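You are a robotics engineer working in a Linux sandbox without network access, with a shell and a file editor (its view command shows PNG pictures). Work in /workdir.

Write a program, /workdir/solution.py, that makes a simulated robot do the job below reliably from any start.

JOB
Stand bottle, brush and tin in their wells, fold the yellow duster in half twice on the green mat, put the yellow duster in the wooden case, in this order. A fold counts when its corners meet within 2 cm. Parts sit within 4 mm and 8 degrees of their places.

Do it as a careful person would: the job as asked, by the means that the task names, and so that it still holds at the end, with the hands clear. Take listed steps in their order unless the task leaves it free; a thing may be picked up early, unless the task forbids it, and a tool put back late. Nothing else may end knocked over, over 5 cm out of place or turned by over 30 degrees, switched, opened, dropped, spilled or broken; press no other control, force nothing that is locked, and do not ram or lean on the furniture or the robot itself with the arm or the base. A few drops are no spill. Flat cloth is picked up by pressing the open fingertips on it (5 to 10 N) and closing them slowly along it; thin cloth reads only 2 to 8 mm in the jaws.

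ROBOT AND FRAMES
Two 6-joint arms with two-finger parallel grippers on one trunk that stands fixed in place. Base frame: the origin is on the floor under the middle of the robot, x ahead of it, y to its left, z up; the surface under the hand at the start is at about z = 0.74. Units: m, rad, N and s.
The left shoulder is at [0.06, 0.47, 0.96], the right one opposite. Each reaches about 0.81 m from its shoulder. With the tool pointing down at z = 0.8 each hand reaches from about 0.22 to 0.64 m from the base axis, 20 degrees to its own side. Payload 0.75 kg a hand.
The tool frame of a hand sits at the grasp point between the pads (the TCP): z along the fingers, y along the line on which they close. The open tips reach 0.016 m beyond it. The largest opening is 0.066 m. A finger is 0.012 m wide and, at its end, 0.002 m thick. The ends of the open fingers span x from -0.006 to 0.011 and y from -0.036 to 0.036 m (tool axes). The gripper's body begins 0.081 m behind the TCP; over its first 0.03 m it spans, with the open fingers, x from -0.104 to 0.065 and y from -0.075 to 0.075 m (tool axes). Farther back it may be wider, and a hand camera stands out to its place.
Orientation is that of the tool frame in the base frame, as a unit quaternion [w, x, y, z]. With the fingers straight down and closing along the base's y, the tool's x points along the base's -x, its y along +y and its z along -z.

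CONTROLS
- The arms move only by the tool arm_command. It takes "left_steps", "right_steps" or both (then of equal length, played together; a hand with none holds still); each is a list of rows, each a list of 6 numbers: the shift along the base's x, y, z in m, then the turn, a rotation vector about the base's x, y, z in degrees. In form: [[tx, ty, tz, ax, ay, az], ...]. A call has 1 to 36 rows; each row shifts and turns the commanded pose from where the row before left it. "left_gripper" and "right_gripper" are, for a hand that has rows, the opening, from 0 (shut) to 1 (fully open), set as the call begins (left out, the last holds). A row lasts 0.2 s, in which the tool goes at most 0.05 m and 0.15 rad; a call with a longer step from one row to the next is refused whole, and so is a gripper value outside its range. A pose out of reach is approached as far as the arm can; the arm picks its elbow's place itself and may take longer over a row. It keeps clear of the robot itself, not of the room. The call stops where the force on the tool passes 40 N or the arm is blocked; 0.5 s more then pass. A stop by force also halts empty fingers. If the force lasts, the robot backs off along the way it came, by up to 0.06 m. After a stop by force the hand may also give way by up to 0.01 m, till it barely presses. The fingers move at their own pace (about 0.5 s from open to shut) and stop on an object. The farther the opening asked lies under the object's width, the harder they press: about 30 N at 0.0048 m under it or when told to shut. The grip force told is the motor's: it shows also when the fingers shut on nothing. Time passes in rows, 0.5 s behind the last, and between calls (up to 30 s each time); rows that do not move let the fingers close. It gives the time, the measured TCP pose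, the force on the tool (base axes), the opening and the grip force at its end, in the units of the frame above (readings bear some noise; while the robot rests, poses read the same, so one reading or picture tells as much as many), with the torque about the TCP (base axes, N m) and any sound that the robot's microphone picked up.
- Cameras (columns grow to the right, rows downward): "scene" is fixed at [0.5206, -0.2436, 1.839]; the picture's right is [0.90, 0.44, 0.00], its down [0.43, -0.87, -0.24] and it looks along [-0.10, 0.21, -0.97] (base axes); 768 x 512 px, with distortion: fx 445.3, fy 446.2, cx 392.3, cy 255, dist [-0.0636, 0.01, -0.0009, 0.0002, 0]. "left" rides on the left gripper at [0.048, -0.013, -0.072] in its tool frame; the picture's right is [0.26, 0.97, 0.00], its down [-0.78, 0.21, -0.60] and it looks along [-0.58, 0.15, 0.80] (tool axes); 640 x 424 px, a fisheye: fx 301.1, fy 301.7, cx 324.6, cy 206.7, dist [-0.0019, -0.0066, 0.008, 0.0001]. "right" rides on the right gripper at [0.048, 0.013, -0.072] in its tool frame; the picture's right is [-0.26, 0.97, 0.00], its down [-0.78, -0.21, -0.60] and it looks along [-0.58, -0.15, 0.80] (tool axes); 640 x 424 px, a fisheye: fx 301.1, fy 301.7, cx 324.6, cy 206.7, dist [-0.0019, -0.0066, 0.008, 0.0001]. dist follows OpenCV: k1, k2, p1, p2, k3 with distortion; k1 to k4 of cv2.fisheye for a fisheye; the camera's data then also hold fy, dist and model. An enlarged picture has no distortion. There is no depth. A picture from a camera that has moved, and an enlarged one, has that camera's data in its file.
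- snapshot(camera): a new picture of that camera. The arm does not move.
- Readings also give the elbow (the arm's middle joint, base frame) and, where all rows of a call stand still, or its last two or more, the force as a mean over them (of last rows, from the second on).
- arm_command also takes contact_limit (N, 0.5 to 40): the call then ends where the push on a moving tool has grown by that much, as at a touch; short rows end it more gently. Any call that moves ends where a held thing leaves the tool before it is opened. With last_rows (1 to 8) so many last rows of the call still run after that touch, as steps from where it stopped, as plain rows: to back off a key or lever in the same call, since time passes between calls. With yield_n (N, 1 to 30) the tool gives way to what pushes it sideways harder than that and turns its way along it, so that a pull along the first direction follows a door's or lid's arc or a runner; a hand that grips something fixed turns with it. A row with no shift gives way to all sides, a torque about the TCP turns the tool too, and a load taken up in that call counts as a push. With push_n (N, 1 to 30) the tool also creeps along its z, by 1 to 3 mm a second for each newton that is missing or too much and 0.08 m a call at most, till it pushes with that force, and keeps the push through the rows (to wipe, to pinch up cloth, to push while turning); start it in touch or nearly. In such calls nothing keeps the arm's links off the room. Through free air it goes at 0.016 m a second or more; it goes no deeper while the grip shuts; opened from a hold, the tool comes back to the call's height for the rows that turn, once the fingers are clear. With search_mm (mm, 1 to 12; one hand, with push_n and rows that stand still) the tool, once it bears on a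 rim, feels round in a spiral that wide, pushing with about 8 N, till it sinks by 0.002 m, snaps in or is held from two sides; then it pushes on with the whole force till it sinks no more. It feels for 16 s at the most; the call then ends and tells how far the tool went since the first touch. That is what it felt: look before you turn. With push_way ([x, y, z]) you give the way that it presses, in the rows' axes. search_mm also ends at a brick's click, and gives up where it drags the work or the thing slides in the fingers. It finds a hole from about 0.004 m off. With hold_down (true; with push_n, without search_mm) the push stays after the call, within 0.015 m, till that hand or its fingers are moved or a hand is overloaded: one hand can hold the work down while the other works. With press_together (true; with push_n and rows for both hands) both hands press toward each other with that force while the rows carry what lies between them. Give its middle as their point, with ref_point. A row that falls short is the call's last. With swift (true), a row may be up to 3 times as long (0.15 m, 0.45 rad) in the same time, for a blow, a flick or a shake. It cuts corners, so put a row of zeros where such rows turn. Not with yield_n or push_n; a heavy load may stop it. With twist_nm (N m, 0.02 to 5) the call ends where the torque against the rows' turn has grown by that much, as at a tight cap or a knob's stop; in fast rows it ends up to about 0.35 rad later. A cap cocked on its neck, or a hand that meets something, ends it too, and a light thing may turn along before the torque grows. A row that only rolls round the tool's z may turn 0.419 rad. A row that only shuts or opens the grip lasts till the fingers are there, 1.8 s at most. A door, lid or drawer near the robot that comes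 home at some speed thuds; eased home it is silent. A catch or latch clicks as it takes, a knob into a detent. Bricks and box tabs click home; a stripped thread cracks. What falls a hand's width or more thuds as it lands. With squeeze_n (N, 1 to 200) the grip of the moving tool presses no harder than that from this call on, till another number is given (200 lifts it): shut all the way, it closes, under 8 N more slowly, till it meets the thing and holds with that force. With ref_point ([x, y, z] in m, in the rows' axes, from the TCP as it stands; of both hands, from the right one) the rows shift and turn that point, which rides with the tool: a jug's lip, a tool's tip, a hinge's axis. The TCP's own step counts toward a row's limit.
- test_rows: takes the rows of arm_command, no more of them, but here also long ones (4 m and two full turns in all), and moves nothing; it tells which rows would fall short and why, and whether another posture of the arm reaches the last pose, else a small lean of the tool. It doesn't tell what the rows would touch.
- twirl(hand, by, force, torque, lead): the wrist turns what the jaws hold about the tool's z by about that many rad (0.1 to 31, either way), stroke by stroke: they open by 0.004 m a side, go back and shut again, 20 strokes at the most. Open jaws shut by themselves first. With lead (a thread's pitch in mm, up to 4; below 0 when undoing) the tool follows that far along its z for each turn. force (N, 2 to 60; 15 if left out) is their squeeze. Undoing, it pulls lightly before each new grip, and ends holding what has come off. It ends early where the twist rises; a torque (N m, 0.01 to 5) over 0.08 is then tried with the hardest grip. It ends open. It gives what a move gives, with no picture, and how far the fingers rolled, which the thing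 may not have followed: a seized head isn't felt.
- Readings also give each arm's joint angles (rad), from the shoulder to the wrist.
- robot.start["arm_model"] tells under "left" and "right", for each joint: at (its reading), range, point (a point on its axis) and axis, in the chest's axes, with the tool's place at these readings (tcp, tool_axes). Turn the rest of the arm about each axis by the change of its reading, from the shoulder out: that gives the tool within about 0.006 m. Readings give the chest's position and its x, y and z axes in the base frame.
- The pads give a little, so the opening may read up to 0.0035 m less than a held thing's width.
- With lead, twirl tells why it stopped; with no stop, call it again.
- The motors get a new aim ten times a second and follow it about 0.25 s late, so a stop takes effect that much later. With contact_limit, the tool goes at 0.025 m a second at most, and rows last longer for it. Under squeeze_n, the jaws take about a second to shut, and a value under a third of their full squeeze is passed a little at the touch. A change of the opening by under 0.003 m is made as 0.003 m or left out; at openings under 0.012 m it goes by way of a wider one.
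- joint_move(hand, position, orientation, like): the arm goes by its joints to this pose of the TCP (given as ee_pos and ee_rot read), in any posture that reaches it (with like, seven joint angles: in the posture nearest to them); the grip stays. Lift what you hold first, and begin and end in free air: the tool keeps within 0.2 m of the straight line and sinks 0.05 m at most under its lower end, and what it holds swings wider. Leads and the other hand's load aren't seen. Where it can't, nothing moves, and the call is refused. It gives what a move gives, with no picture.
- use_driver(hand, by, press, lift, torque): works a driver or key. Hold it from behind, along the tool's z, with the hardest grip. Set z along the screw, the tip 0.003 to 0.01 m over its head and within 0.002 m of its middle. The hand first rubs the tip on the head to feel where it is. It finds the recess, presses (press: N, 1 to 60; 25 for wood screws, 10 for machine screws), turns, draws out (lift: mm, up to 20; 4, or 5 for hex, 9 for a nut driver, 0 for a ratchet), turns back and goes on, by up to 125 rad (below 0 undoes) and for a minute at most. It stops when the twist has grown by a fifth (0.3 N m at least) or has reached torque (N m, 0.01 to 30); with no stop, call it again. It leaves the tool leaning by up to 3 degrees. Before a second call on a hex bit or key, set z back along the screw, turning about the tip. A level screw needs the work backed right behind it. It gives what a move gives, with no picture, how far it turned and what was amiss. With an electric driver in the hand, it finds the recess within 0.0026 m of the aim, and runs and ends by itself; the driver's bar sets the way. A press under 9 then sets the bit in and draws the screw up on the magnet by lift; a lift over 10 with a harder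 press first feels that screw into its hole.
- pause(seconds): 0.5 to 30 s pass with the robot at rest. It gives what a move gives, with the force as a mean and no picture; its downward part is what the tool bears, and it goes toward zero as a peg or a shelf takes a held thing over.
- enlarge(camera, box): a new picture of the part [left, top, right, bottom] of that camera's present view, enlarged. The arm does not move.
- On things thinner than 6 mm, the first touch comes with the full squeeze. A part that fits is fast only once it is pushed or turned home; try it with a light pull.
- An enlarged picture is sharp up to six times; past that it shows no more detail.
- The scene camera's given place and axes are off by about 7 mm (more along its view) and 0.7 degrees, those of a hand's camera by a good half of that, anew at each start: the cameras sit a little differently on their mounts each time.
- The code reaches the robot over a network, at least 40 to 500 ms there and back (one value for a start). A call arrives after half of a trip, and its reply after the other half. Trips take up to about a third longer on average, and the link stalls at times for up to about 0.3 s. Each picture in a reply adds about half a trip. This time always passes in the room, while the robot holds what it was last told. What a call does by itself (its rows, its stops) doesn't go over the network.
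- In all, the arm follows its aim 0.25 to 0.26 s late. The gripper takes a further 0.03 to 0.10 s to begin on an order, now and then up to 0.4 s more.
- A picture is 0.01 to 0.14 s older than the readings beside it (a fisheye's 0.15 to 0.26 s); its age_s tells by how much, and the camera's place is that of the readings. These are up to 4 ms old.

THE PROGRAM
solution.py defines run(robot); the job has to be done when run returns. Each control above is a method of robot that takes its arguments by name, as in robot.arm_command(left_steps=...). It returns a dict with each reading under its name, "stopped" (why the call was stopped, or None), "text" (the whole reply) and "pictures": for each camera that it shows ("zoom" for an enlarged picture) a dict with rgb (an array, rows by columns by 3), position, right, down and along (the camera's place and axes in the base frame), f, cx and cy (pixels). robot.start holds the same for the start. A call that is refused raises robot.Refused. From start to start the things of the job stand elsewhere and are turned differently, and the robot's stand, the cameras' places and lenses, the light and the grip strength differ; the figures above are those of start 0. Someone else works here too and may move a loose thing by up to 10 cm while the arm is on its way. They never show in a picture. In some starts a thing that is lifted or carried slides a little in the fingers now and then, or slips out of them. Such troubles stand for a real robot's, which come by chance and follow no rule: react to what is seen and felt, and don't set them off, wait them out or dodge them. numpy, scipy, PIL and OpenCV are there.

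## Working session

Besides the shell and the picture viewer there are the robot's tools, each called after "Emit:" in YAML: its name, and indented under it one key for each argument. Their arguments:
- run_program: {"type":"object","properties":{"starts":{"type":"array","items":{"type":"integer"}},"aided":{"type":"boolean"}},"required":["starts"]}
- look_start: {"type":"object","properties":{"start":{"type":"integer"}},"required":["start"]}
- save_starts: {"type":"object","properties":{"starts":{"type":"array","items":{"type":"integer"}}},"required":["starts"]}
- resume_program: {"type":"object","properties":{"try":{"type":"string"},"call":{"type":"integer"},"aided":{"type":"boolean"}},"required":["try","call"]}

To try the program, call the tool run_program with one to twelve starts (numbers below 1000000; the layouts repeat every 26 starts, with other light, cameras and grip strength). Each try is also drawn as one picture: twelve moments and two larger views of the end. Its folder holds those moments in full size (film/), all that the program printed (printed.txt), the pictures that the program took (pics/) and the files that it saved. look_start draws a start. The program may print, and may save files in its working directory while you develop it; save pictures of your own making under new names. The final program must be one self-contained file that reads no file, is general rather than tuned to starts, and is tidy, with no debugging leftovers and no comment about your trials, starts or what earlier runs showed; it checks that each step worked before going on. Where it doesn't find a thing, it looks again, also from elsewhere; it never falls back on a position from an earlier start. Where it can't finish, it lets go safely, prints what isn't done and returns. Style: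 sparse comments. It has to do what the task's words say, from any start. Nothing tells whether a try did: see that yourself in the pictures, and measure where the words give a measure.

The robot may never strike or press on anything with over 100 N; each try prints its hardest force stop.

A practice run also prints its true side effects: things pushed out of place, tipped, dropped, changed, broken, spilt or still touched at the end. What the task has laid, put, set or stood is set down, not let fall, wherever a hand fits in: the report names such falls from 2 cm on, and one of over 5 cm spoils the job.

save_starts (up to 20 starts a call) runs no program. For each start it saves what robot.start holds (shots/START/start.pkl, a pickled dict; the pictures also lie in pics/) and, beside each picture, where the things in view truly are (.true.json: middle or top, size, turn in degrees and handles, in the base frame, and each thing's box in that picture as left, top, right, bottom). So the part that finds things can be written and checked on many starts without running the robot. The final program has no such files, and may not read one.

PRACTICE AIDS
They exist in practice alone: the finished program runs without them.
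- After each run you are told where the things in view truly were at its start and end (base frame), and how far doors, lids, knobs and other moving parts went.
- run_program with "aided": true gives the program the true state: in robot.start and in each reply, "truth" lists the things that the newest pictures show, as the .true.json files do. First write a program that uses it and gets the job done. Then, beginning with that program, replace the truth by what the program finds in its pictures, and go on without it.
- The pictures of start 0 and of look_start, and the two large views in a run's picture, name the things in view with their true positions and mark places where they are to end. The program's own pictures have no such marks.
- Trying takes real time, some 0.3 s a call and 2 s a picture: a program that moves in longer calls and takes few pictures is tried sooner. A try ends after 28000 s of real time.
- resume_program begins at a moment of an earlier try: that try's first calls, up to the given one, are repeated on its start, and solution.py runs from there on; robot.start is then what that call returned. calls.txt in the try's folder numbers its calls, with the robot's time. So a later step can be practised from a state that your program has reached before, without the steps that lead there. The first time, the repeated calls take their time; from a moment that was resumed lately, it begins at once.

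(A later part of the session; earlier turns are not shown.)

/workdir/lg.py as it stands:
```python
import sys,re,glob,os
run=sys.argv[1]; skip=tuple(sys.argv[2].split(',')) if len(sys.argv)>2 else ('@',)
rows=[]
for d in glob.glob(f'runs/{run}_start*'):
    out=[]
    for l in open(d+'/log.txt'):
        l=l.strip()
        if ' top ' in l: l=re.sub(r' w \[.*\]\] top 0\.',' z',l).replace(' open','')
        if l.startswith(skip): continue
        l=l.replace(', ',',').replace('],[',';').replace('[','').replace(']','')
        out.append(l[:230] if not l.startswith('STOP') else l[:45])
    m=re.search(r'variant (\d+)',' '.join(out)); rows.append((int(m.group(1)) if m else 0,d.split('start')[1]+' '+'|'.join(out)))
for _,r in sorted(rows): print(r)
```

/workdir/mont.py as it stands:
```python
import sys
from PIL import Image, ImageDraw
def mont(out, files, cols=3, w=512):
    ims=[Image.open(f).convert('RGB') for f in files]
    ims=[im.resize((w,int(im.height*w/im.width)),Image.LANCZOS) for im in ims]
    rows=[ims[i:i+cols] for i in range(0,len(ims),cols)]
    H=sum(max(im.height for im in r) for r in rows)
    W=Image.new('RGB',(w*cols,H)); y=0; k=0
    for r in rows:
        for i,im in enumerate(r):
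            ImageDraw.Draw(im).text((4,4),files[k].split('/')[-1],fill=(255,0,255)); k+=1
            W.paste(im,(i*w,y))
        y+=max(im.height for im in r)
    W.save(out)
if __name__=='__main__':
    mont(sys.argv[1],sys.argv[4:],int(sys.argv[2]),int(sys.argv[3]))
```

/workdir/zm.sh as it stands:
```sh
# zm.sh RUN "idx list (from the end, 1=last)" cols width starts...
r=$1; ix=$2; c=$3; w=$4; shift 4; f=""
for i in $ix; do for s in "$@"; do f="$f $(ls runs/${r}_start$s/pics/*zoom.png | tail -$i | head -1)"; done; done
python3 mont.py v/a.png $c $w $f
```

Emit:
run_program:
  starts: [2,8,10,28,34,36,60,86,112,138,3,13]
  aided: true

```text
start 2: the program ran to its end; ended at 98 s after 43 calls; force stops 0; side effects: none; picture: runs/038_start2/film.png
truly, at the start (base frame, m): fluid bottle middle [0.62, 0.411, 0.782], turned -1.0 degrees; record brush middle [0.516, 0.405, 0.759], turned -2.0 degrees; putty tin middle [0.314, 0.382, 0.757], turned -145.0 degrees; yellow duster middle [0.555, -0.097, 0.74], its own corners [[0.384, 0.004, 0.741], [0.474, -0.271, 0.741], [0.717, -0.196, 0.741], [0.627, 0.078, 0.743]], 100% lying open; green mat top [0.435, 0.07, 0.74], turned 90.0 degrees; wooden case top [0.496, 0.21, 0.745], turned -90.0 degrees
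truly, at the end (base frame, m): fluid bottle middle [0.619, 0.43, 0.782], turned -32.0 degrees; record brush middle [0.465, 0.52, 0.759], turned 0.0 degrees; putty tin middle [0.289, 0.395, 0.757], turned -101.0 degrees; yellow duster middle [0.4, 0.003, 0.746], its own corners [[0.494, 0.024, 0.745], [0.476, 0.005, 0.741], [0.471, -0.073, 0.741], [0.471, -0.022, 0.745]], 31% lying open; green mat top [0.435, 0.07, 0.74], turned 90.0 degrees; wooden case top [0.409, 0.4, 0.745], turned -90.0 degrees; switch spacer middle [0.475, -0.568, 0.807], turned -90.0 degrees; switch spacer middle [0.475, -0.568, 0.783], turned -90.0 degrees; green wafer middle [0.475, -0.6, 0.795], turned -90.0 degrees; switch spacer middle [0.475, -0.632, 0.807], turned -90.0 degrees; selector base middle [0.475, -0.6, 0.8], turned -90.0 degrees; wooden case middle [0.438, 0.4, 0.755], turned -90.0 degrees; scrap tray middle [0.49, -0.4, 0.752], turned -90.0 degrees; new wafer middle [0.45, -0.795, 0.765], turned -90.0 degrees; burnt wafer middle [0.61, -0.61, 0.743], turned -98.0 degrees; scale plate middle [0.545, -0.795, 0.764], turned -90.0 degrees

start 8: the program ran to its end; ended at 52 s after 26 calls; force stops 0; side effects: none; picture: runs/038_start8/film.png
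truly, at the start (base frame, m): fluid bottle middle [0.702, 0.256, 0.782], turned 22.0 degrees; record brush middle [0.578, 0.409, 0.759], turned -168.0 degrees; putty tin middle [0.467, 0.426, 0.757], turned 88.0 degrees; yellow duster middle [0.501, -0.119, 0.74], its own corners [[0.337, -0.006, 0.741], [0.408, -0.287, 0.741], [0.655, -0.23, 0.741], [0.584, 0.051, 0.743]], 100% lying open; green mat top [0.435, 0.07, 0.74], turned 90.0 degrees; wooden case top [0.496, 0.21, 0.745], turned -90.0 degrees; wooden case middle [0.525, 0.21, 0.755], turned -90.0 degrees
truly, at the end (base frame, m): fluid bottle middle [0.702, 0.256, 0.782], turned 22.0 degrees; record brush middle [0.539, 0.507, 0.759], turned 178.0 degrees; putty tin middle [0.452, 0.515, 0.757], turned 34.0 degrees; yellow duster middle [0.503, -0.119, 0.74], its own corners [[0.34, -0.005, 0.741], [0.413, -0.286, 0.741], [0.654, -0.23, 0.741], [0.583, 0.051, 0.743]], 100% lying open; green mat top [0.435, 0.07, 0.74], turned 90.0 degrees; wooden case top [0.412, 0.391, 0.745], turned -92.0 degrees; wooden case middle [0.441, 0.39, 0.755], turned -92.0 degrees; selector base middle [0.475, -0.6, 0.8], turned -90.0 degrees; scrap tray middle [0.49, -0.4, 0.752], turned -90.0 degrees; new wafer middle [0.45, -0.795, 0.765], turned -90.0 degrees; scale plate middle [0.545, -0.795, 0.764], turned -90.0 degrees; parking board middle [0.55, -0.795, 0.751], turned -90.0 degrees

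start 10: the program ran to its end; ended at 59 s after 26 calls; force stops 0; side effects: none; picture: runs/038_start10/film.png
truly, at the start (base frame, m): fluid bottle middle [0.644, 0.43, 0.782], turned 54.0 degrees; record brush middle [0.479, 0.422, 0.759], turned 15.0 degrees; putty tin middle [0.575, 0.385, 0.757], turned -39.0 degrees; yellow duster middle [0.55, -0.104, 0.74], its own corners [[0.44, 0.063, 0.741], [0.401, -0.224, 0.741], [0.651, -0.264, 0.741], [0.691, 0.022, 0.743]], 100% lying open; green mat top [0.435, 0.07, 0.74], turned 90.0 degrees; wooden case top [0.496, 0.21, 0.745], turned -90.0 degrees; wooden case middle [0.525, 0.21, 0.755], turned -90.0 degrees
truly, at the end (base frame, m): fluid bottle middle [0.644, 0.43, 0.782], turned 54.0 degrees; record brush middle [0.446, 0.507, 0.759], turned -1.0 degrees; putty tin middle [0.556, 0.509, 0.757], turned -126.0 degrees; yellow duster middle [0.385, -0.129, 0.749], its own corners [[0.461, -0.005, 0.741], [0.335, -0.153, 0.755], [0.242, -0.197, 0.741], [0.531, -0.21, 0.743]], 61% lying open; green mat top [0.435, 0.07, 0.74], turned 90.0 degrees; wooden case top [0.411, 0.388, 0.745], turned -91.0 degrees; switch spacer middle [0.475, -0.568, 0.807], turned -90.0 degrees; green wafer middle [0.475, -0.6, 0.795], turned -90.0 degrees; switch spacer middle [0.475, -0.632, 0.807], turned -90.0 degrees; switch spacer middle [0.475, -0.568, 0.783], turned -90.0 degrees; wooden case middle [0.44, 0.387, 0.755], turned -91.0 degrees; selector base middle [0.475, -0.6, 0.8], turned -90.0 degrees; scrap tray middle [0.49, -0.4, 0.752], turned -90.0 degrees; new wafer middle [0.45, -0.795, 0.765], turned -90.0 degrees; burnt wafer middle [0.61, -0.61, 0.743], turned -98.0 degrees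; scale plate middle [0.545, -0.795, 0.764], turned -90.0 degrees

start 28: the program ran to its end; ended at 57 s after 27 calls; force stops 0; side effects: none; picture: runs/038_start28/film.png
truly, at the start (base frame, m): fluid bottle middle [0.62, 0.411, 0.782], turned -1.0 degrees; record brush middle [0.516, 0.405, 0.759], turned -2.0 degrees; putty tin middle [0.314, 0.382, 0.757], turned -145.0 degrees; yellow duster middle [0.555, -0.097, 0.74], its own corners [[0.384, 0.004, 0.741], [0.474, -0.27, 0.741], [0.717, -0.196, 0.741], [0.627, 0.078, 0.743]], 100% lying open; green mat top [0.435, 0.07, 0.74], turned 90.0 degrees; wooden case top [0.496, 0.21, 0.745], turned -90.0 degrees; wooden case middle [0.525, 0.21, 0.755], turned -90.0 degrees
truly, at the end (base frame, m): fluid bottle middle [0.621, 0.419, 0.782], turned -9.0 degrees; record brush middle [0.467, 0.518, 0.759], turned 0.0 degrees; putty tin middle [0.288, 0.396, 0.757], turned -102.0 degrees; yellow duster middle [0.558, -0.096, 0.74], its own corners [[0.39, 0.007, 0.741], [0.48, -0.269, 0.741], [0.716, -0.198, 0.741], [0.627, 0.077, 0.743]], 100% lying open; green mat top [0.435, 0.07, 0.74], turned 90.0 degrees; wooden case top [0.409, 0.398, 0.745], turned -90.0 degrees; switch spacer middle [0.475, -0.568, 0.807], turned -90.0 degrees; switch spacer middle [0.475, -0.568, 0.783], turned -90.0 degrees; green wafer middle [0.475, -0.6, 0.795], turned -90.0 degrees; wooden case middle [0.438, 0.398, 0.755], turned -90.0 degrees; switch spacer middle [0.475, -0.632, 0.807], turned -90.0 degrees; selector base middle [0.475, -0.6, 0.8], turned -90.0 degrees; scrap tray middle [0.49, -0.4, 0.752], turned -90.0 degrees; new wafer middle [0.45, -0.795, 0.765], turned -90.0 degrees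; burnt wafer middle [0.61, -0.61, 0.743], turned -98.0 degrees; parking board middle [0.55, -0.795, 0.751], turned -90.0 degrees

start 34: the program ran to its end; ended at 50 s after 26 calls; force stops 0; side effects: none; picture: runs/038_start34/film.png
truly, at the start (base frame, m): fluid bottle middle [0.702, 0.256, 0.782], turned 22.0 degrees; record brush middle [0.578, 0.409, 0.759], turned -168.0 degrees; putty tin middle [0.467, 0.426, 0.757], turned 88.0 degrees; yellow duster middle [0.501, -0.119, 0.74], its own corners [[0.337, -0.006, 0.741], [0.408, -0.287, 0.741], [0.655, -0.23, 0.741], [0.584, 0.051, 0.743]], 100% lying open; green mat top [0.435, 0.07, 0.74], turned 90.0 degrees; wooden case top [0.496, 0.21, 0.745], turned -90.0 degrees; wooden case middle [0.525, 0.21, 0.755], turned -90.0 degrees
truly, at the end (base frame, m): fluid bottle middle [0.702, 0.256, 0.782], turned 22.0 degrees; record brush middle [0.539, 0.51, 0.759], turned 178.0 degrees; putty tin middle [0.451, 0.517, 0.757], turned 25.0 degrees; yellow duster middle [0.507, -0.118, 0.74], its own corners [[0.341, -0.01, 0.741], [0.422, -0.288, 0.741], [0.66, -0.225, 0.741], [0.584, 0.053, 0.743]], 100% lying open; green mat top [0.435, 0.07, 0.74], turned 90.0 degrees; wooden case top [0.414, 0.393, 0.745], turned -92.0 degrees; wooden case middle [0.443, 0.392, 0.755], turned -92.0 degrees; green wafer middle [0.475, -0.6, 0.795], turned -90.0 degrees; selector base middle [0.475, -0.6, 0.8], turned -90.0 degrees; scrap tray middle [0.49, -0.4, 0.752], turned -90.0 degrees; new wafer middle [0.45, -0.795, 0.765], turned -90.0 degrees; parking board middle [0.55, -0.795, 0.751], turned -90.0 degrees

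start 36: the program ran to its end; ended at 58 s after 26 calls; force stops 0; side effects: none; picture: runs/038_start36/film.png
truly, at the start (base frame, m): fluid bottle middle [0.644, 0.43, 0.782], turned 54.0 degrees; record brush middle [0.479, 0.422, 0.759], turned 15.0 degrees; putty tin middle [0.575, 0.385, 0.757], turned -39.0 degrees; yellow duster middle [0.55, -0.104, 0.74], its own corners [[0.44, 0.063, 0.741], [0.401, -0.224, 0.741], [0.651, -0.264, 0.741], [0.691, 0.022, 0.743]], 100% lying open; green mat top [0.435, 0.07, 0.74], turned 90.0 degrees; wooden case top [0.496, 0.21, 0.745], turned -90.0 degrees; wooden case middle [0.525, 0.21, 0.755], turned -90.0 degrees
truly, at the end (base frame, m): fluid bottle middle [0.644, 0.43, 0.782], turned 54.0 degrees; record brush middle [0.444, 0.521, 0.759], turned -20.0 degrees; putty tin middle [0.552, 0.51, 0.757], turned -136.0 degrees; yellow duster middle [0.552, -0.105, 0.74], its own corners [[0.439, 0.059, 0.741], [0.41, -0.229, 0.741], [0.653, -0.262, 0.741], [0.691, 0.023, 0.743]], 100% lying open; green mat top [0.435, 0.07, 0.74], turned 90.0 degrees; wooden case top [0.41, 0.389, 0.745], turned -91.0 degrees; switch spacer middle [0.475, -0.568, 0.807], turned -90.0 degrees; green wafer middle [0.475, -0.6, 0.795], turned -90.0 degrees; wooden case middle [0.439, 0.388, 0.755], turned -91.0 degrees; selector base middle [0.475, -0.6, 0.8], turned -90.0 degrees; scrap tray middle [0.49, -0.4, 0.752], turned -90.0 degrees; new wafer middle [0.45, -0.795, 0.765], turned -90.0 degrees; burnt wafer middle [0.61, -0.61, 0.743], turned -98.0 degrees; parking board middle [0.55, -0.795, 0.751], turned -90.0 degrees

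start 60: the program ran to its end; ended at 55 s after 26 calls; force stops 0; side effects: none; picture: runs/038_start60/film.png
truly, at the start (base frame, m): fluid bottle middle [0.702, 0.256, 0.782], turned 22.0 degrees; record brush middle [0.578, 0.409, 0.759], turned -168.0 degrees; putty tin middle [0.467, 0.426, 0.757], turned 88.0 degrees; yellow duster middle [0.501, -0.119, 0.74], its own corners [[0.337, -0.006, 0.741], [0.408, -0.287, 0.741], [0.655, -0.23, 0.741], [0.584, 0.051, 0.743]], 100% lying open; green mat top [0.435, 0.07, 0.74], turned 90.0 degrees; wooden case top [0.496, 0.21, 0.745], turned -90.0 degrees; wooden case middle [0.525, 0.21, 0.755], turned -90.0 degrees
truly, at the end (base frame, m): fluid bottle middle [0.702, 0.256, 0.782], turned 22.0 degrees; record brush middle [0.539, 0.51, 0.759], turned 178.0 degrees; putty tin middle [0.453, 0.518, 0.757], turned 38.0 degrees; yellow duster middle [0.494, -0.04, 0.748], its own corners [[0.555, 0.049, 0.741], [0.412, -0.169, 0.741], [0.61, -0.152, 0.741], [0.526, 0.017, 0.741]], 58% lying open; green mat top [0.435, 0.07, 0.74], turned 90.0 degrees; wooden case top [0.414, 0.394, 0.745], turned -92.0 degrees; wooden case middle [0.443, 0.393, 0.755], turned -92.0 degrees; selector base middle [0.475, -0.6, 0.8], turned -90.0 degrees; scrap tray middle [0.49, -0.4, 0.752], turned -90.0 degrees; new wafer middle [0.45, -0.795, 0.765], turned -90.0 degrees; burnt wafer middle [0.61, -0.61, 0.743], turned -98.0 degrees; scale plate middle [0.545, -0.795, 0.764], turned -90.0 degrees; parking board middle [0.55, -0.795, 0.751], turned -90.0 degrees

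start 86: the program ran to its end; ended at 55 s after 26 calls; force stops 0; side effects: none; picture: runs/038_start86/film.png
truly, at the start (base frame, m): fluid bottle middle [0.702, 0.256, 0.782], turned 22.0 degrees; record brush middle [0.578, 0.409, 0.759], turned -168.0 degrees; putty tin middle [0.467, 0.426, 0.757], turned 88.0 degrees; yellow duster middle [0.501, -0.119, 0.74], its own corners [[0.337, -0.006, 0.741], [0.408, -0.286, 0.741], [0.655, -0.229, 0.741], [0.584, 0.051, 0.743]], 100% lying open; green mat top [0.435, 0.07, 0.74], turned 90.0 degrees; wooden case top [0.496, 0.21, 0.745], turned -90.0 degrees; wooden case middle [0.525, 0.21, 0.755], turned -90.0 degrees
truly, at the end (base frame, m): fluid bottle middle [0.702, 0.256, 0.782], turned 22.0 degrees; record brush middle [0.538, 0.512, 0.759], turned 179.0 degrees; putty tin middle [0.449, 0.519, 0.757], turned 29.0 degrees; yellow duster middle [0.506, -0.118, 0.74], its own corners [[0.341, -0.009, 0.741], [0.423, -0.287, 0.741], [0.66, -0.224, 0.741], [0.581, 0.054, 0.743]], 100% lying open; green mat top [0.435, 0.07, 0.74], turned 90.0 degrees; wooden case top [0.415, 0.395, 0.745], turned -91.0 degrees; wooden case middle [0.444, 0.394, 0.755], turned -91.0 degrees; selector base middle [0.475, -0.6, 0.8], turned -90.0 degrees; scrap tray middle [0.49, -0.4, 0.752], turned -90.0 degrees; new wafer middle [0.45, -0.795, 0.765], turned -90.0 degrees; burnt wafer middle [0.61, -0.61, 0.743], turned -98.0 degrees; scale plate middle [0.545, -0.795, 0.764], turned -90.0 degrees; parking board middle [0.55, -0.795, 0.751], turned -90.0 degrees

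start 112: the program ran to its end; ended at 94 s after 43 calls; force stops 0; side effects: none; picture: runs/038_start112/film.png
truly, at the start (base frame, m): fluid bottle middle [0.702, 0.256, 0.782], turned 22.0 degrees; record brush middle [0.578, 0.409, 0.759], turned -168.0 degrees; putty tin middle [0.467, 0.426, 0.757], turned 88.0 degrees; yellow duster middle [0.501, -0.119, 0.74], its own corners [[0.337, -0.006, 0.741], [0.408, -0.287, 0.741], [0.655, -0.23, 0.741], [0.584, 0.051, 0.743]], 100% lying open; green mat top [0.435, 0.07, 0.74], turned 90.0 degrees; wooden case top [0.496, 0.21, 0.745], turned -90.0 degrees; wooden case middle [0.525, 0.21, 0.755], turned -90.0 degrees; scrap tray middle [0.49, -0.4, 0.752], turned -90.0 degrees
truly, at the end (base frame, m): fluid bottle middle [0.702, 0.256, 0.782], turned 22.0 degrees; record brush middle [0.536, 0.515, 0.759], turned 179.0 degrees; putty tin middle [0.45, 0.521, 0.757], turned 27.0 degrees; yellow duster middle [0.447, -0.059, 0.754], its own corners [[0.541, 0.011, 0.741], [0.399, -0.183, 0.741], [0.486, -0.039, 0.791], [0.492, -0.049, 0.798]], 33% lying open; green mat top [0.435, 0.07, 0.74], turned 90.0 degrees; wooden case top [0.413, 0.397, 0.745], turned -91.0 degrees; green wafer middle [0.475, -0.6, 0.795], turned -90.0 degrees; switch spacer middle [0.475, -0.632, 0.807], turned -90.0 degrees; wooden case middle [0.442, 0.396, 0.755], turned -91.0 degrees; selector base middle [0.475, -0.6, 0.8], turned -90.0 degrees; scrap tray middle [0.49, -0.4, 0.752], turned -90.0 degrees; new wafer middle [0.45, -0.795, 0.765], turned -90.0 degrees; scale plate middle [0.545, -0.795, 0.764], turned -90.0 degrees

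start 138: the program ran to its end; ended at 63 s after 26 calls; force stops 0; side effects: none; picture: runs/038_start138/film.png
truly, at the start (base frame, m): fluid bottle middle [0.702, 0.256, 0.782], turned 22.0 degrees; record brush middle [0.578, 0.409, 0.759], turned -168.0 degrees; putty tin middle [0.467, 0.426, 0.757], turned 88.0 degrees; yellow duster middle [0.501, -0.119, 0.74], its own corners [[0.337, -0.006, 0.741], [0.408, -0.287, 0.741], [0.655, -0.23, 0.741], [0.584, 0.051, 0.743]], 100% lying open; green mat top [0.435, 0.07, 0.74], turned 90.0 degrees; wooden case top [0.496, 0.21, 0.745], turned -90.0 degrees; wooden case middle [0.525, 0.21, 0.755], turned -90.0 degrees
truly, at the end (base frame, m): fluid bottle middle [0.702, 0.256, 0.782], turned 22.0 degrees; record brush middle [0.54, 0.511, 0.759], turned 179.0 degrees; putty tin middle [0.453, 0.518, 0.757], turned 43.0 degrees; yellow duster middle [0.504, -0.119, 0.74], its own corners [[0.343, -0.006, 0.741], [0.416, -0.286, 0.741], [0.655, -0.23, 0.741], [0.584, 0.051, 0.743]], 100% lying open; green mat top [0.435, 0.07, 0.74], turned 90.0 degrees; wooden case top [0.414, 0.394, 0.745], turned -91.0 degrees; wooden case middle [0.443, 0.393, 0.755], turned -91.0 degrees; selector base middle [0.475, -0.6, 0.8], turned -90.0 degrees; scrap tray middle [0.49, -0.4, 0.752], turned -90.0 degrees; new wafer middle [0.45, -0.795, 0.765], turned -90.0 degrees; scale plate middle [0.545, -0.795, 0.764], turned -90.0 degrees; parking board middle [0.55, -0.795, 0.751], turned -90.0 degrees

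start 3: the program ran to its end; ended at 60 s after 26 calls; force stops 0; side effects: none; picture: runs/038_start3/film.png
truly, at the start (base frame, m): fluid bottle middle [0.598, 0.371, 0.782], turned 158.0 degrees; record brush middle [0.685, 0.352, 0.759], turned 141.0 degrees; putty tin middle [0.308, 0.308, 0.757], turned 151.0 degrees; yellow duster middle [0.498, -0.175, 0.74], its own corners [[0.372, -0.02, 0.741], [0.362, -0.309, 0.741], [0.615, -0.323, 0.741], [0.625, -0.035, 0.743]], 100% lying open; green mat top [0.435, 0.02, 0.74], turned 90.0 degrees; wooden case top [0.496, 0.16, 0.745], turned -90.0 degrees
truly, at the end (base frame, m): fluid bottle middle [0.582, 0.506, 0.782], turned 40.0 degrees; record brush middle [0.685, 0.352, 0.759], turned 141.0 degrees; putty tin middle [0.289, 0.314, 0.757], turned 165.0 degrees; yellow duster middle [0.37, -0.146, 0.748], its own corners [[0.378, -0.086, 0.741], [0.274, -0.175, 0.742], [0.289, -0.172, 0.741], [0.511, -0.217, 0.743]], 48% lying open; green mat top [0.435, 0.02, 0.74], turned 90.0 degrees; wooden case top [0.41, 0.392, 0.745], turned -90.0 degrees; switch spacer middle [0.475, -0.618, 0.807], turned -90.0 degrees; switch spacer middle [0.475, -0.618, 0.783], turned -90.0 degrees; green wafer middle [0.475, -0.65, 0.795], turned -90.0 degrees; switch spacer middle [0.475, -0.682, 0.807], turned -90.0 degrees; wooden case middle [0.439, 0.392, 0.755], turned -90.0 degrees; selector base middle [0.475, -0.65, 0.8], turned -90.0 degrees; scrap tray middle [0.49, -0.45, 0.752], turned -90.0 degrees; burnt wafer middle [0.61, -0.66, 0.743], turned -98.0 degrees; new wafer middle [0.45, -0.845, 0.765], turned -90.0 degrees; parking board middle [0.55, -0.845, 0.751], turned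 -90.0 degrees

start 13: the program ran to its end; ended at 64 s after 26 calls; force stops 0; side effects: none; picture: runs/038_start13/film.png
truly, at the start (base frame, m): fluid bottle middle [0.661, 0.303, 0.782], turned -94.0 degrees; record brush middle [0.467, 0.367, 0.759], turned -27.0 degrees; putty tin middle [0.346, 0.286, 0.757], turned -169.0 degrees; yellow duster middle [0.499, -0.167, 0.74], its own corners [[0.367, -0.018, 0.741], [0.369, -0.307, 0.741], [0.622, -0.31, 0.741], [0.62, -0.021, 0.743]], 100% lying open; green mat top [0.435, 0.02, 0.74], turned 90.0 degrees; wooden case top [0.496, 0.16, 0.745], turned -90.0 degrees; wooden case middle [0.525, 0.16, 0.755], turned -90.0 degrees
truly, at the end (base frame, m): fluid bottle middle [0.661, 0.303, 0.782], turned -94.0 degrees; record brush middle [0.418, 0.543, 0.759], turned -24.0 degrees; putty tin middle [0.288, 0.316, 0.757], turned -77.0 degrees; yellow duster middle [0.373, -0.138, 0.749], its own corners [[0.394, -0.11, 0.741], [0.277, -0.162, 0.742], [0.267, -0.155, 0.741], [0.512, -0.208, 0.743]], 48% lying open; green mat top [0.435, 0.02, 0.74], turned 90.0 degrees; wooden case top [0.41, 0.394, 0.745], turned -90.0 degrees; switch spacer middle [0.475, -0.618, 0.807], turned -90.0 degrees; switch spacer middle [0.475, -0.618, 0.783], turned -90.0 degrees; green wafer middle [0.475, -0.65, 0.795], turned -90.0 degrees; wooden case middle [0.439, 0.393, 0.755], turned -90.0 degrees; switch spacer middle [0.475, -0.682, 0.807], turned -90.0 degrees; selector base middle [0.475, -0.65, 0.8], turned -90.0 degrees; scrap tray middle [0.49, -0.45, 0.752], turned -90.0 degrees; burnt wafer middle [0.61, -0.66, 0.743], turned -98.0 degrees; new wafer middle [0.45, -0.845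, 0.765], turned -90.0 degrees
```

```bash
cd /workdir && python3 lg.py 038; bash zm.sh 038 "4 1" 6 260 2 8 10 28 34 36 60 86 112 138 3 13
```

```text
2 variant 0|take F 5,7 -2,0,2;0,1,-1 2.3,2.3|hang 26,25,23,32|e1 8,-1,-4;6,4,-1|width 116|take F 4,6 -5,-4,3;-1,-2,1 6.7,2.1|hang 1,1,39,35|e2 37,35,0;14,24,-4;-17,-48,-4 max 100/100
8 variant 1|take F 2,4 -4,-2,2;0,2,-3 0.0,0.0|hang 1,1,1,3|e1 -231,94,-2;-230,92,0|width 118
10 variant 2|take F 2,7 -2,-3,3;1,2,0 0.0,2.2|hang 1,34,47,3|e1 60,208,-2;101,-17,14|width None
28 variant 3|take F 7,7 -3,-1,1;1,-2,-2 0.0,0.3|STOP row 3 (right hand): the held thing left |hang 1,1,1,3|e1 -234,79,-2;-234,77,0|width 119
34 variant 4|take F 1,3 -4,-1,1;-1,-1,-2 0.0,0.0|hang 1,1,1,3|e1 -235,88,-2;-231,85,0|width 115
36 variant 5|take F 5,6 -1,-3,1;1,-1,1 0.0,0.0|hang 1,1,1,3|e1 -186,174,-2;-180,166,0|width 115
60 variant 6|take F 6,6 -2,-1,0;1,-4,0 2.3,0.0|hang 26,1,1,31|e1 42,10,0;-172,100,0|width 92
86 variant 7|take F 5,7 -1,-5,-1;1,0,-2 0.0,0.0|hang 1,1,1,3|e1 -233,86,-2;-230,84,0|width 118
112 variant 8|take F 6,8 -1,-1,0;1,3,-2 2.2,2.2|hang 20,22,20,25|e1 5,-6,-4;2,5,-1|width 119|take F 2,6 -5,-6,0;0,-4,0 0.0,8.2|hang 1,4,40,46|e2 67,40,-57;-133,-94,-57;-2,11,-7 max 240/240
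138 variant 9|take F 6,4 -1,1,0;1,-1,-2 0.0,1.2|hang 1,1,1,3|e1 -230,92,-2;-228,91,0|width 121
3 variant 10|take F 2,7 -2,-2,2;1,0,1 0.0,3.0|hang 1,29,43,3|e1 -34,184,-2;-14,6,1|width None
13 variant 11|take F 5,11 -2,-2,2;1,0,1 0.0,6.7|hang 1,70,66,3|e1 -40,148,-2;4,-11,1|width None
```

View /workdir/v/a.png

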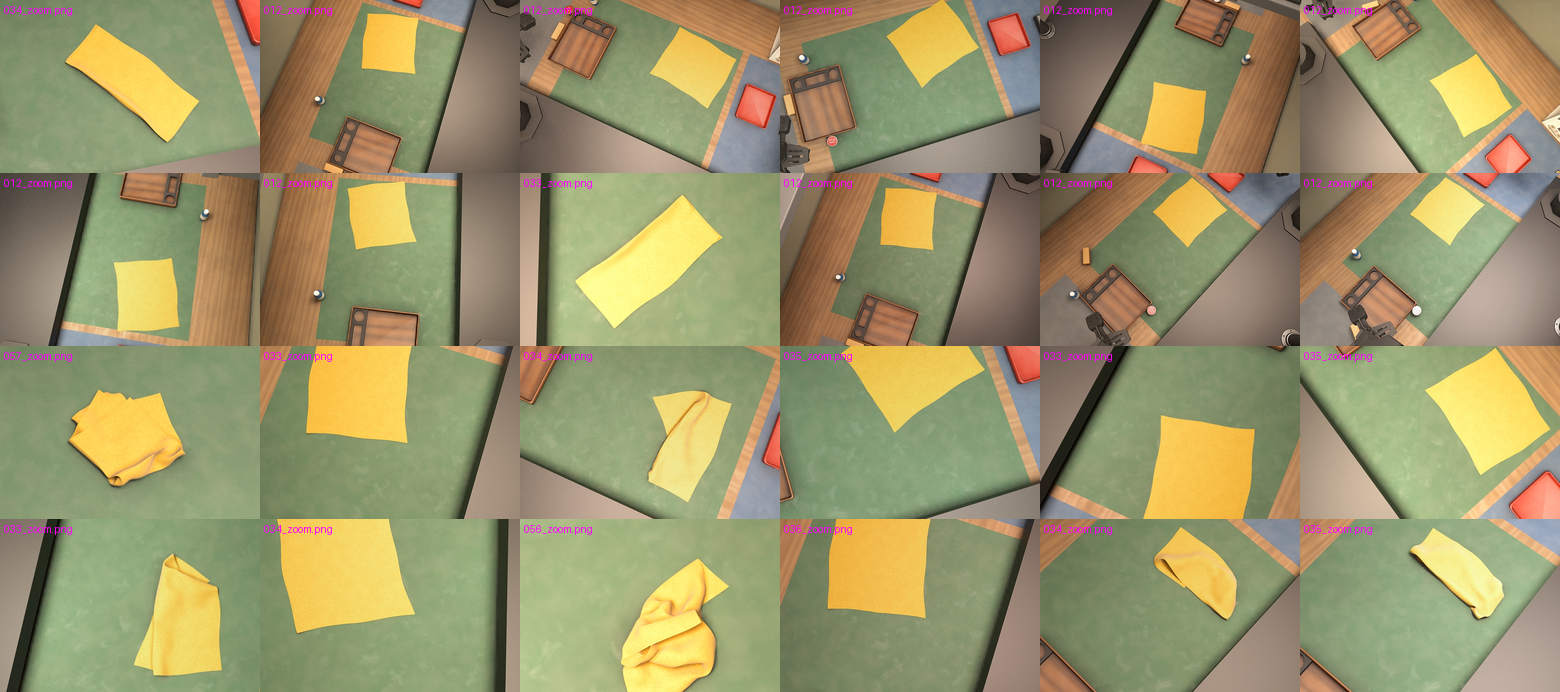

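```bash
cd /workdir; wc -l src/*.py *.py | tail -60; cat src/a_geom.py
```

```text
   175 src/a_geom.py
   239 src/b_arm.py
   215 src/c_fit.py
   155 src/d_survey.py
   231 src/f_cloth.py
    16 base.py
     7 crop.py
    56 dev.py
    31 e27.py
    45 e28.py
    19 e29.py
     7 film.py
    25 kin.py
    13 lg.py
    55 lib0.py
    16 mont.py
    22 r1.py
    11 show.py
  1118 solution.py
    13 t1.py
     6 tail.py
  2475 total
import cv2
import numpy as np
from scipy.optimize import least_squares
from scipy.spatial.transform import Rotation

TABLE = 0.74
UP = np.array([0.0, 0.0, 1.0])
SHOULDER = {"left": np.array([0.06, 0.47, 0.96]), "right": np.array([0.06, -0.47, 0.96])}
UPPER_ARM, ELBOW_KINK = np.hypot(0.3, 0.06), np.arctan2(0.06, 0.3)
FOREARM, HAND = 0.3, 0.1997


class Trouble(Exception):
    """A step that could not be done."""


# ---------------------------------------------------------------- geometry

def unit(v):
    return v / (np.linalg.norm(v, axis=-1, keepdims=True) + 1e-12)


def norm(v):
    return np.linalg.norm(v, axis=-1)


def rot(v):
    return cv2.Rodrigues(np.asarray(v, float))[0]


def rotvec(R):
    return Rotation.from_matrix(R).as_rotvec()


def rot_y(a):
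    c, s = np.cos(a), np.sin(a)
    return np.array([[c, 0, s], [0, 1, 0], [-s, 0, c]])


def rot_z(a):
    c, s = np.cos(a), np.sin(a)
    return np.array([[c, -s, 0], [s, c, 0], [0, 0, 1]])


def wrap(a, period=2 * np.pi):
    return (a + period / 2) % period - period / 2


def heading(v):
    return np.arctan2(v[1], v[0])


def flat(a):
    return np.array([np.cos(a), np.sin(a), 0.0])


def at_height(p, z):
    return np.array([p[0], p[1], z])


class Pose:
    def __init__(self, p=(0, 0, 0), R=np.eye(3)):
        self.p, self.R = np.array(p, float), np.array(R, float)

    def __matmul__(self, other):
        if isinstance(other, Pose):
            return Pose(self.p + self.R @ other.p, self.R @ other.R)
        return np.asarray(other, float) @ self.R.T + self.p

    def __add__(self, shift):
        return Pose(self.p + shift, self.R)

    def __sub__(self, shift):
        return Pose(self.p - shift, self.R)

    def inv(self):
        return Pose(-self.R.T @ self.p, self.R.T)

    def nudged(self, x):
        return Pose(self.p + x[:3], rot(x[3:6]) @ self.R)

    def gap(self, other):
        return np.r_[other.p - self.p, rotvec(other.R @ self.R.T)]

    def toward(self, other, t):
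        return self.nudged(self.gap(other) * t)

    @property
    def yaw(self):
        return heading(self.R[:, 0])

    @property
    def lean(self):
        return np.arccos(np.clip(self.R[2, 2], -1, 1))


def tool_axes(yaw, tilt=0.0):
    """Fingers closing level and across the heading yaw, leaning toward it by tilt."""
    return rot_z(yaw) @ rot_y(-tilt) @ np.diag([-1.0, 1.0, -1.0])


def forward(side, q):
    R = rot_z(q[0])
    p = SHOULDER[side] + R @ rot_y(q[1]) @ [0.06, 0, 0.3]
    R = R @ rot_y(q[1] + q[2])
    p = p + R[:, 2] * FOREARM
    R = R @ rot_z(q[3]) @ rot_y(q[4]) @ rot_z(q[5])
    return Pose(p + R[:, 2] * HAND, R)


def inverse(side, pose):
    """Joint angles for a pose; out of reach, those of the stretched arm."""
    w = pose.p - pose.R[:, 2] * HAND - SHOULDER[side]
    waist, r = heading(w), np.hypot(w[0], w[1])
    bend = np.arccos(np.clip((w @ w - UPPER_ARM ** 2 - FOREARM ** 2) / (2 * UPPER_ARM * FOREARM), -1, 1))
    lift = np.arctan2(r, w[2]) - np.arctan2(FOREARM * np.sin(bend), UPPER_ARM + FOREARM * np.cos(bend))
    M = (rot_z(waist) @ rot_y(lift + bend)).T @ pose.R
    return np.array([waist, lift - ELBOW_KINK, bend + ELBOW_KINK, np.arctan2(M[1, 2], M[0, 2]),
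                     np.arccos(np.clip(M[2, 2], -1, 1)), np.arctan2(M[2, 1], -M[2, 0])])


class Picture:
    def __init__(self, data):
        self.rgb = np.asarray(data["rgb"])
        u, _, v = np.linalg.svd(np.array([data["right"], data["down"], data["along"]], float).T)
        self.told = self.pose = Pose(data["position"], u @ v)
        self.focal = np.array([data["f"], data.get("fy", data["f"])], float)
        self.middle = np.array([data["cx"], data["cy"]], float)
        self.model = data.get("model")
        self.dist = np.array(data.get("dist", np.zeros(5)), float)
        self.size = np.array(self.rgb.shape[1::-1])
        self.hidden = np.zeros(self.rgb.shape[:2], np.uint8)

    def project(self, points, pose=None):
        pose = pose or self.pose
        c = (np.asarray(points, float) - pose.p) @ pose.R
        xy, z = c[..., :2], c[..., 2:]
        if self.model == "fisheye":
            r = norm(xy)[..., None] + 1e-12
            t = np.arctan2(r, z)
            xy = xy / r * t * (1 + np.polyval(np.r_[self.dist[3::-1], 0], t * t))
        else:
            xy = xy / np.maximum(z, 1e-3)
            if self.dist.any():
                k1, k2, p1, p2, k3 = self.dist
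                r2 = (xy ** 2).sum(-1, keepdims=True)
                skew = 2 * xy * (xy @ [p2, p1])[..., None] + r2 * [p2, p1]
                xy = xy * (1 + np.polyval([k3, k2, k1, 0], np.minimum(r2, 1.5))) + skew
        return xy * self.focal + self.middle

    def rays(self, pixels):
        pixels = np.asarray(pixels, float)
        q = ((pixels - self.middle) / self.focal).reshape(-1, 1, 2)
        if self.model == "fisheye":
            q = cv2.fisheye.undistortPoints(q, np.eye(3), self.dist[:4])
        elif self.dist.any():
            q = cv2.undistortPoints(q, np.eye(3), self.dist)
        d = np.c_[q.reshape(-1, 2), np.ones(len(q))] @ self.pose.R.T
        return unit(d).reshape(pixels.shape[:-1] + (3,))

    def on_plane(self, pixels, z):
        d = self.rays(pixels)
        return self.pose.p + d * (z - self.pose.p[2]) / np.minimum(d[..., 2:], -1e-3)

    def holds(self, pixels, margin=0):
        inside = ((pixels >= margin) & (pixels <= self.size - 1 - margin)).all(-1)
        if self.model == "fisheye":
            inside &= norm(pixels - self.middle) < 315 - margin
        return inside

    def box(self, points, margin=0):
        uv = self.project(points)
        low = np.clip(uv.min(0) - margin, 0, self.size - 24)
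        high = np.clip(uv.max(0) + margin, low + 24, self.size)
        return [int(v) for v in np.r_[low, high]]
```

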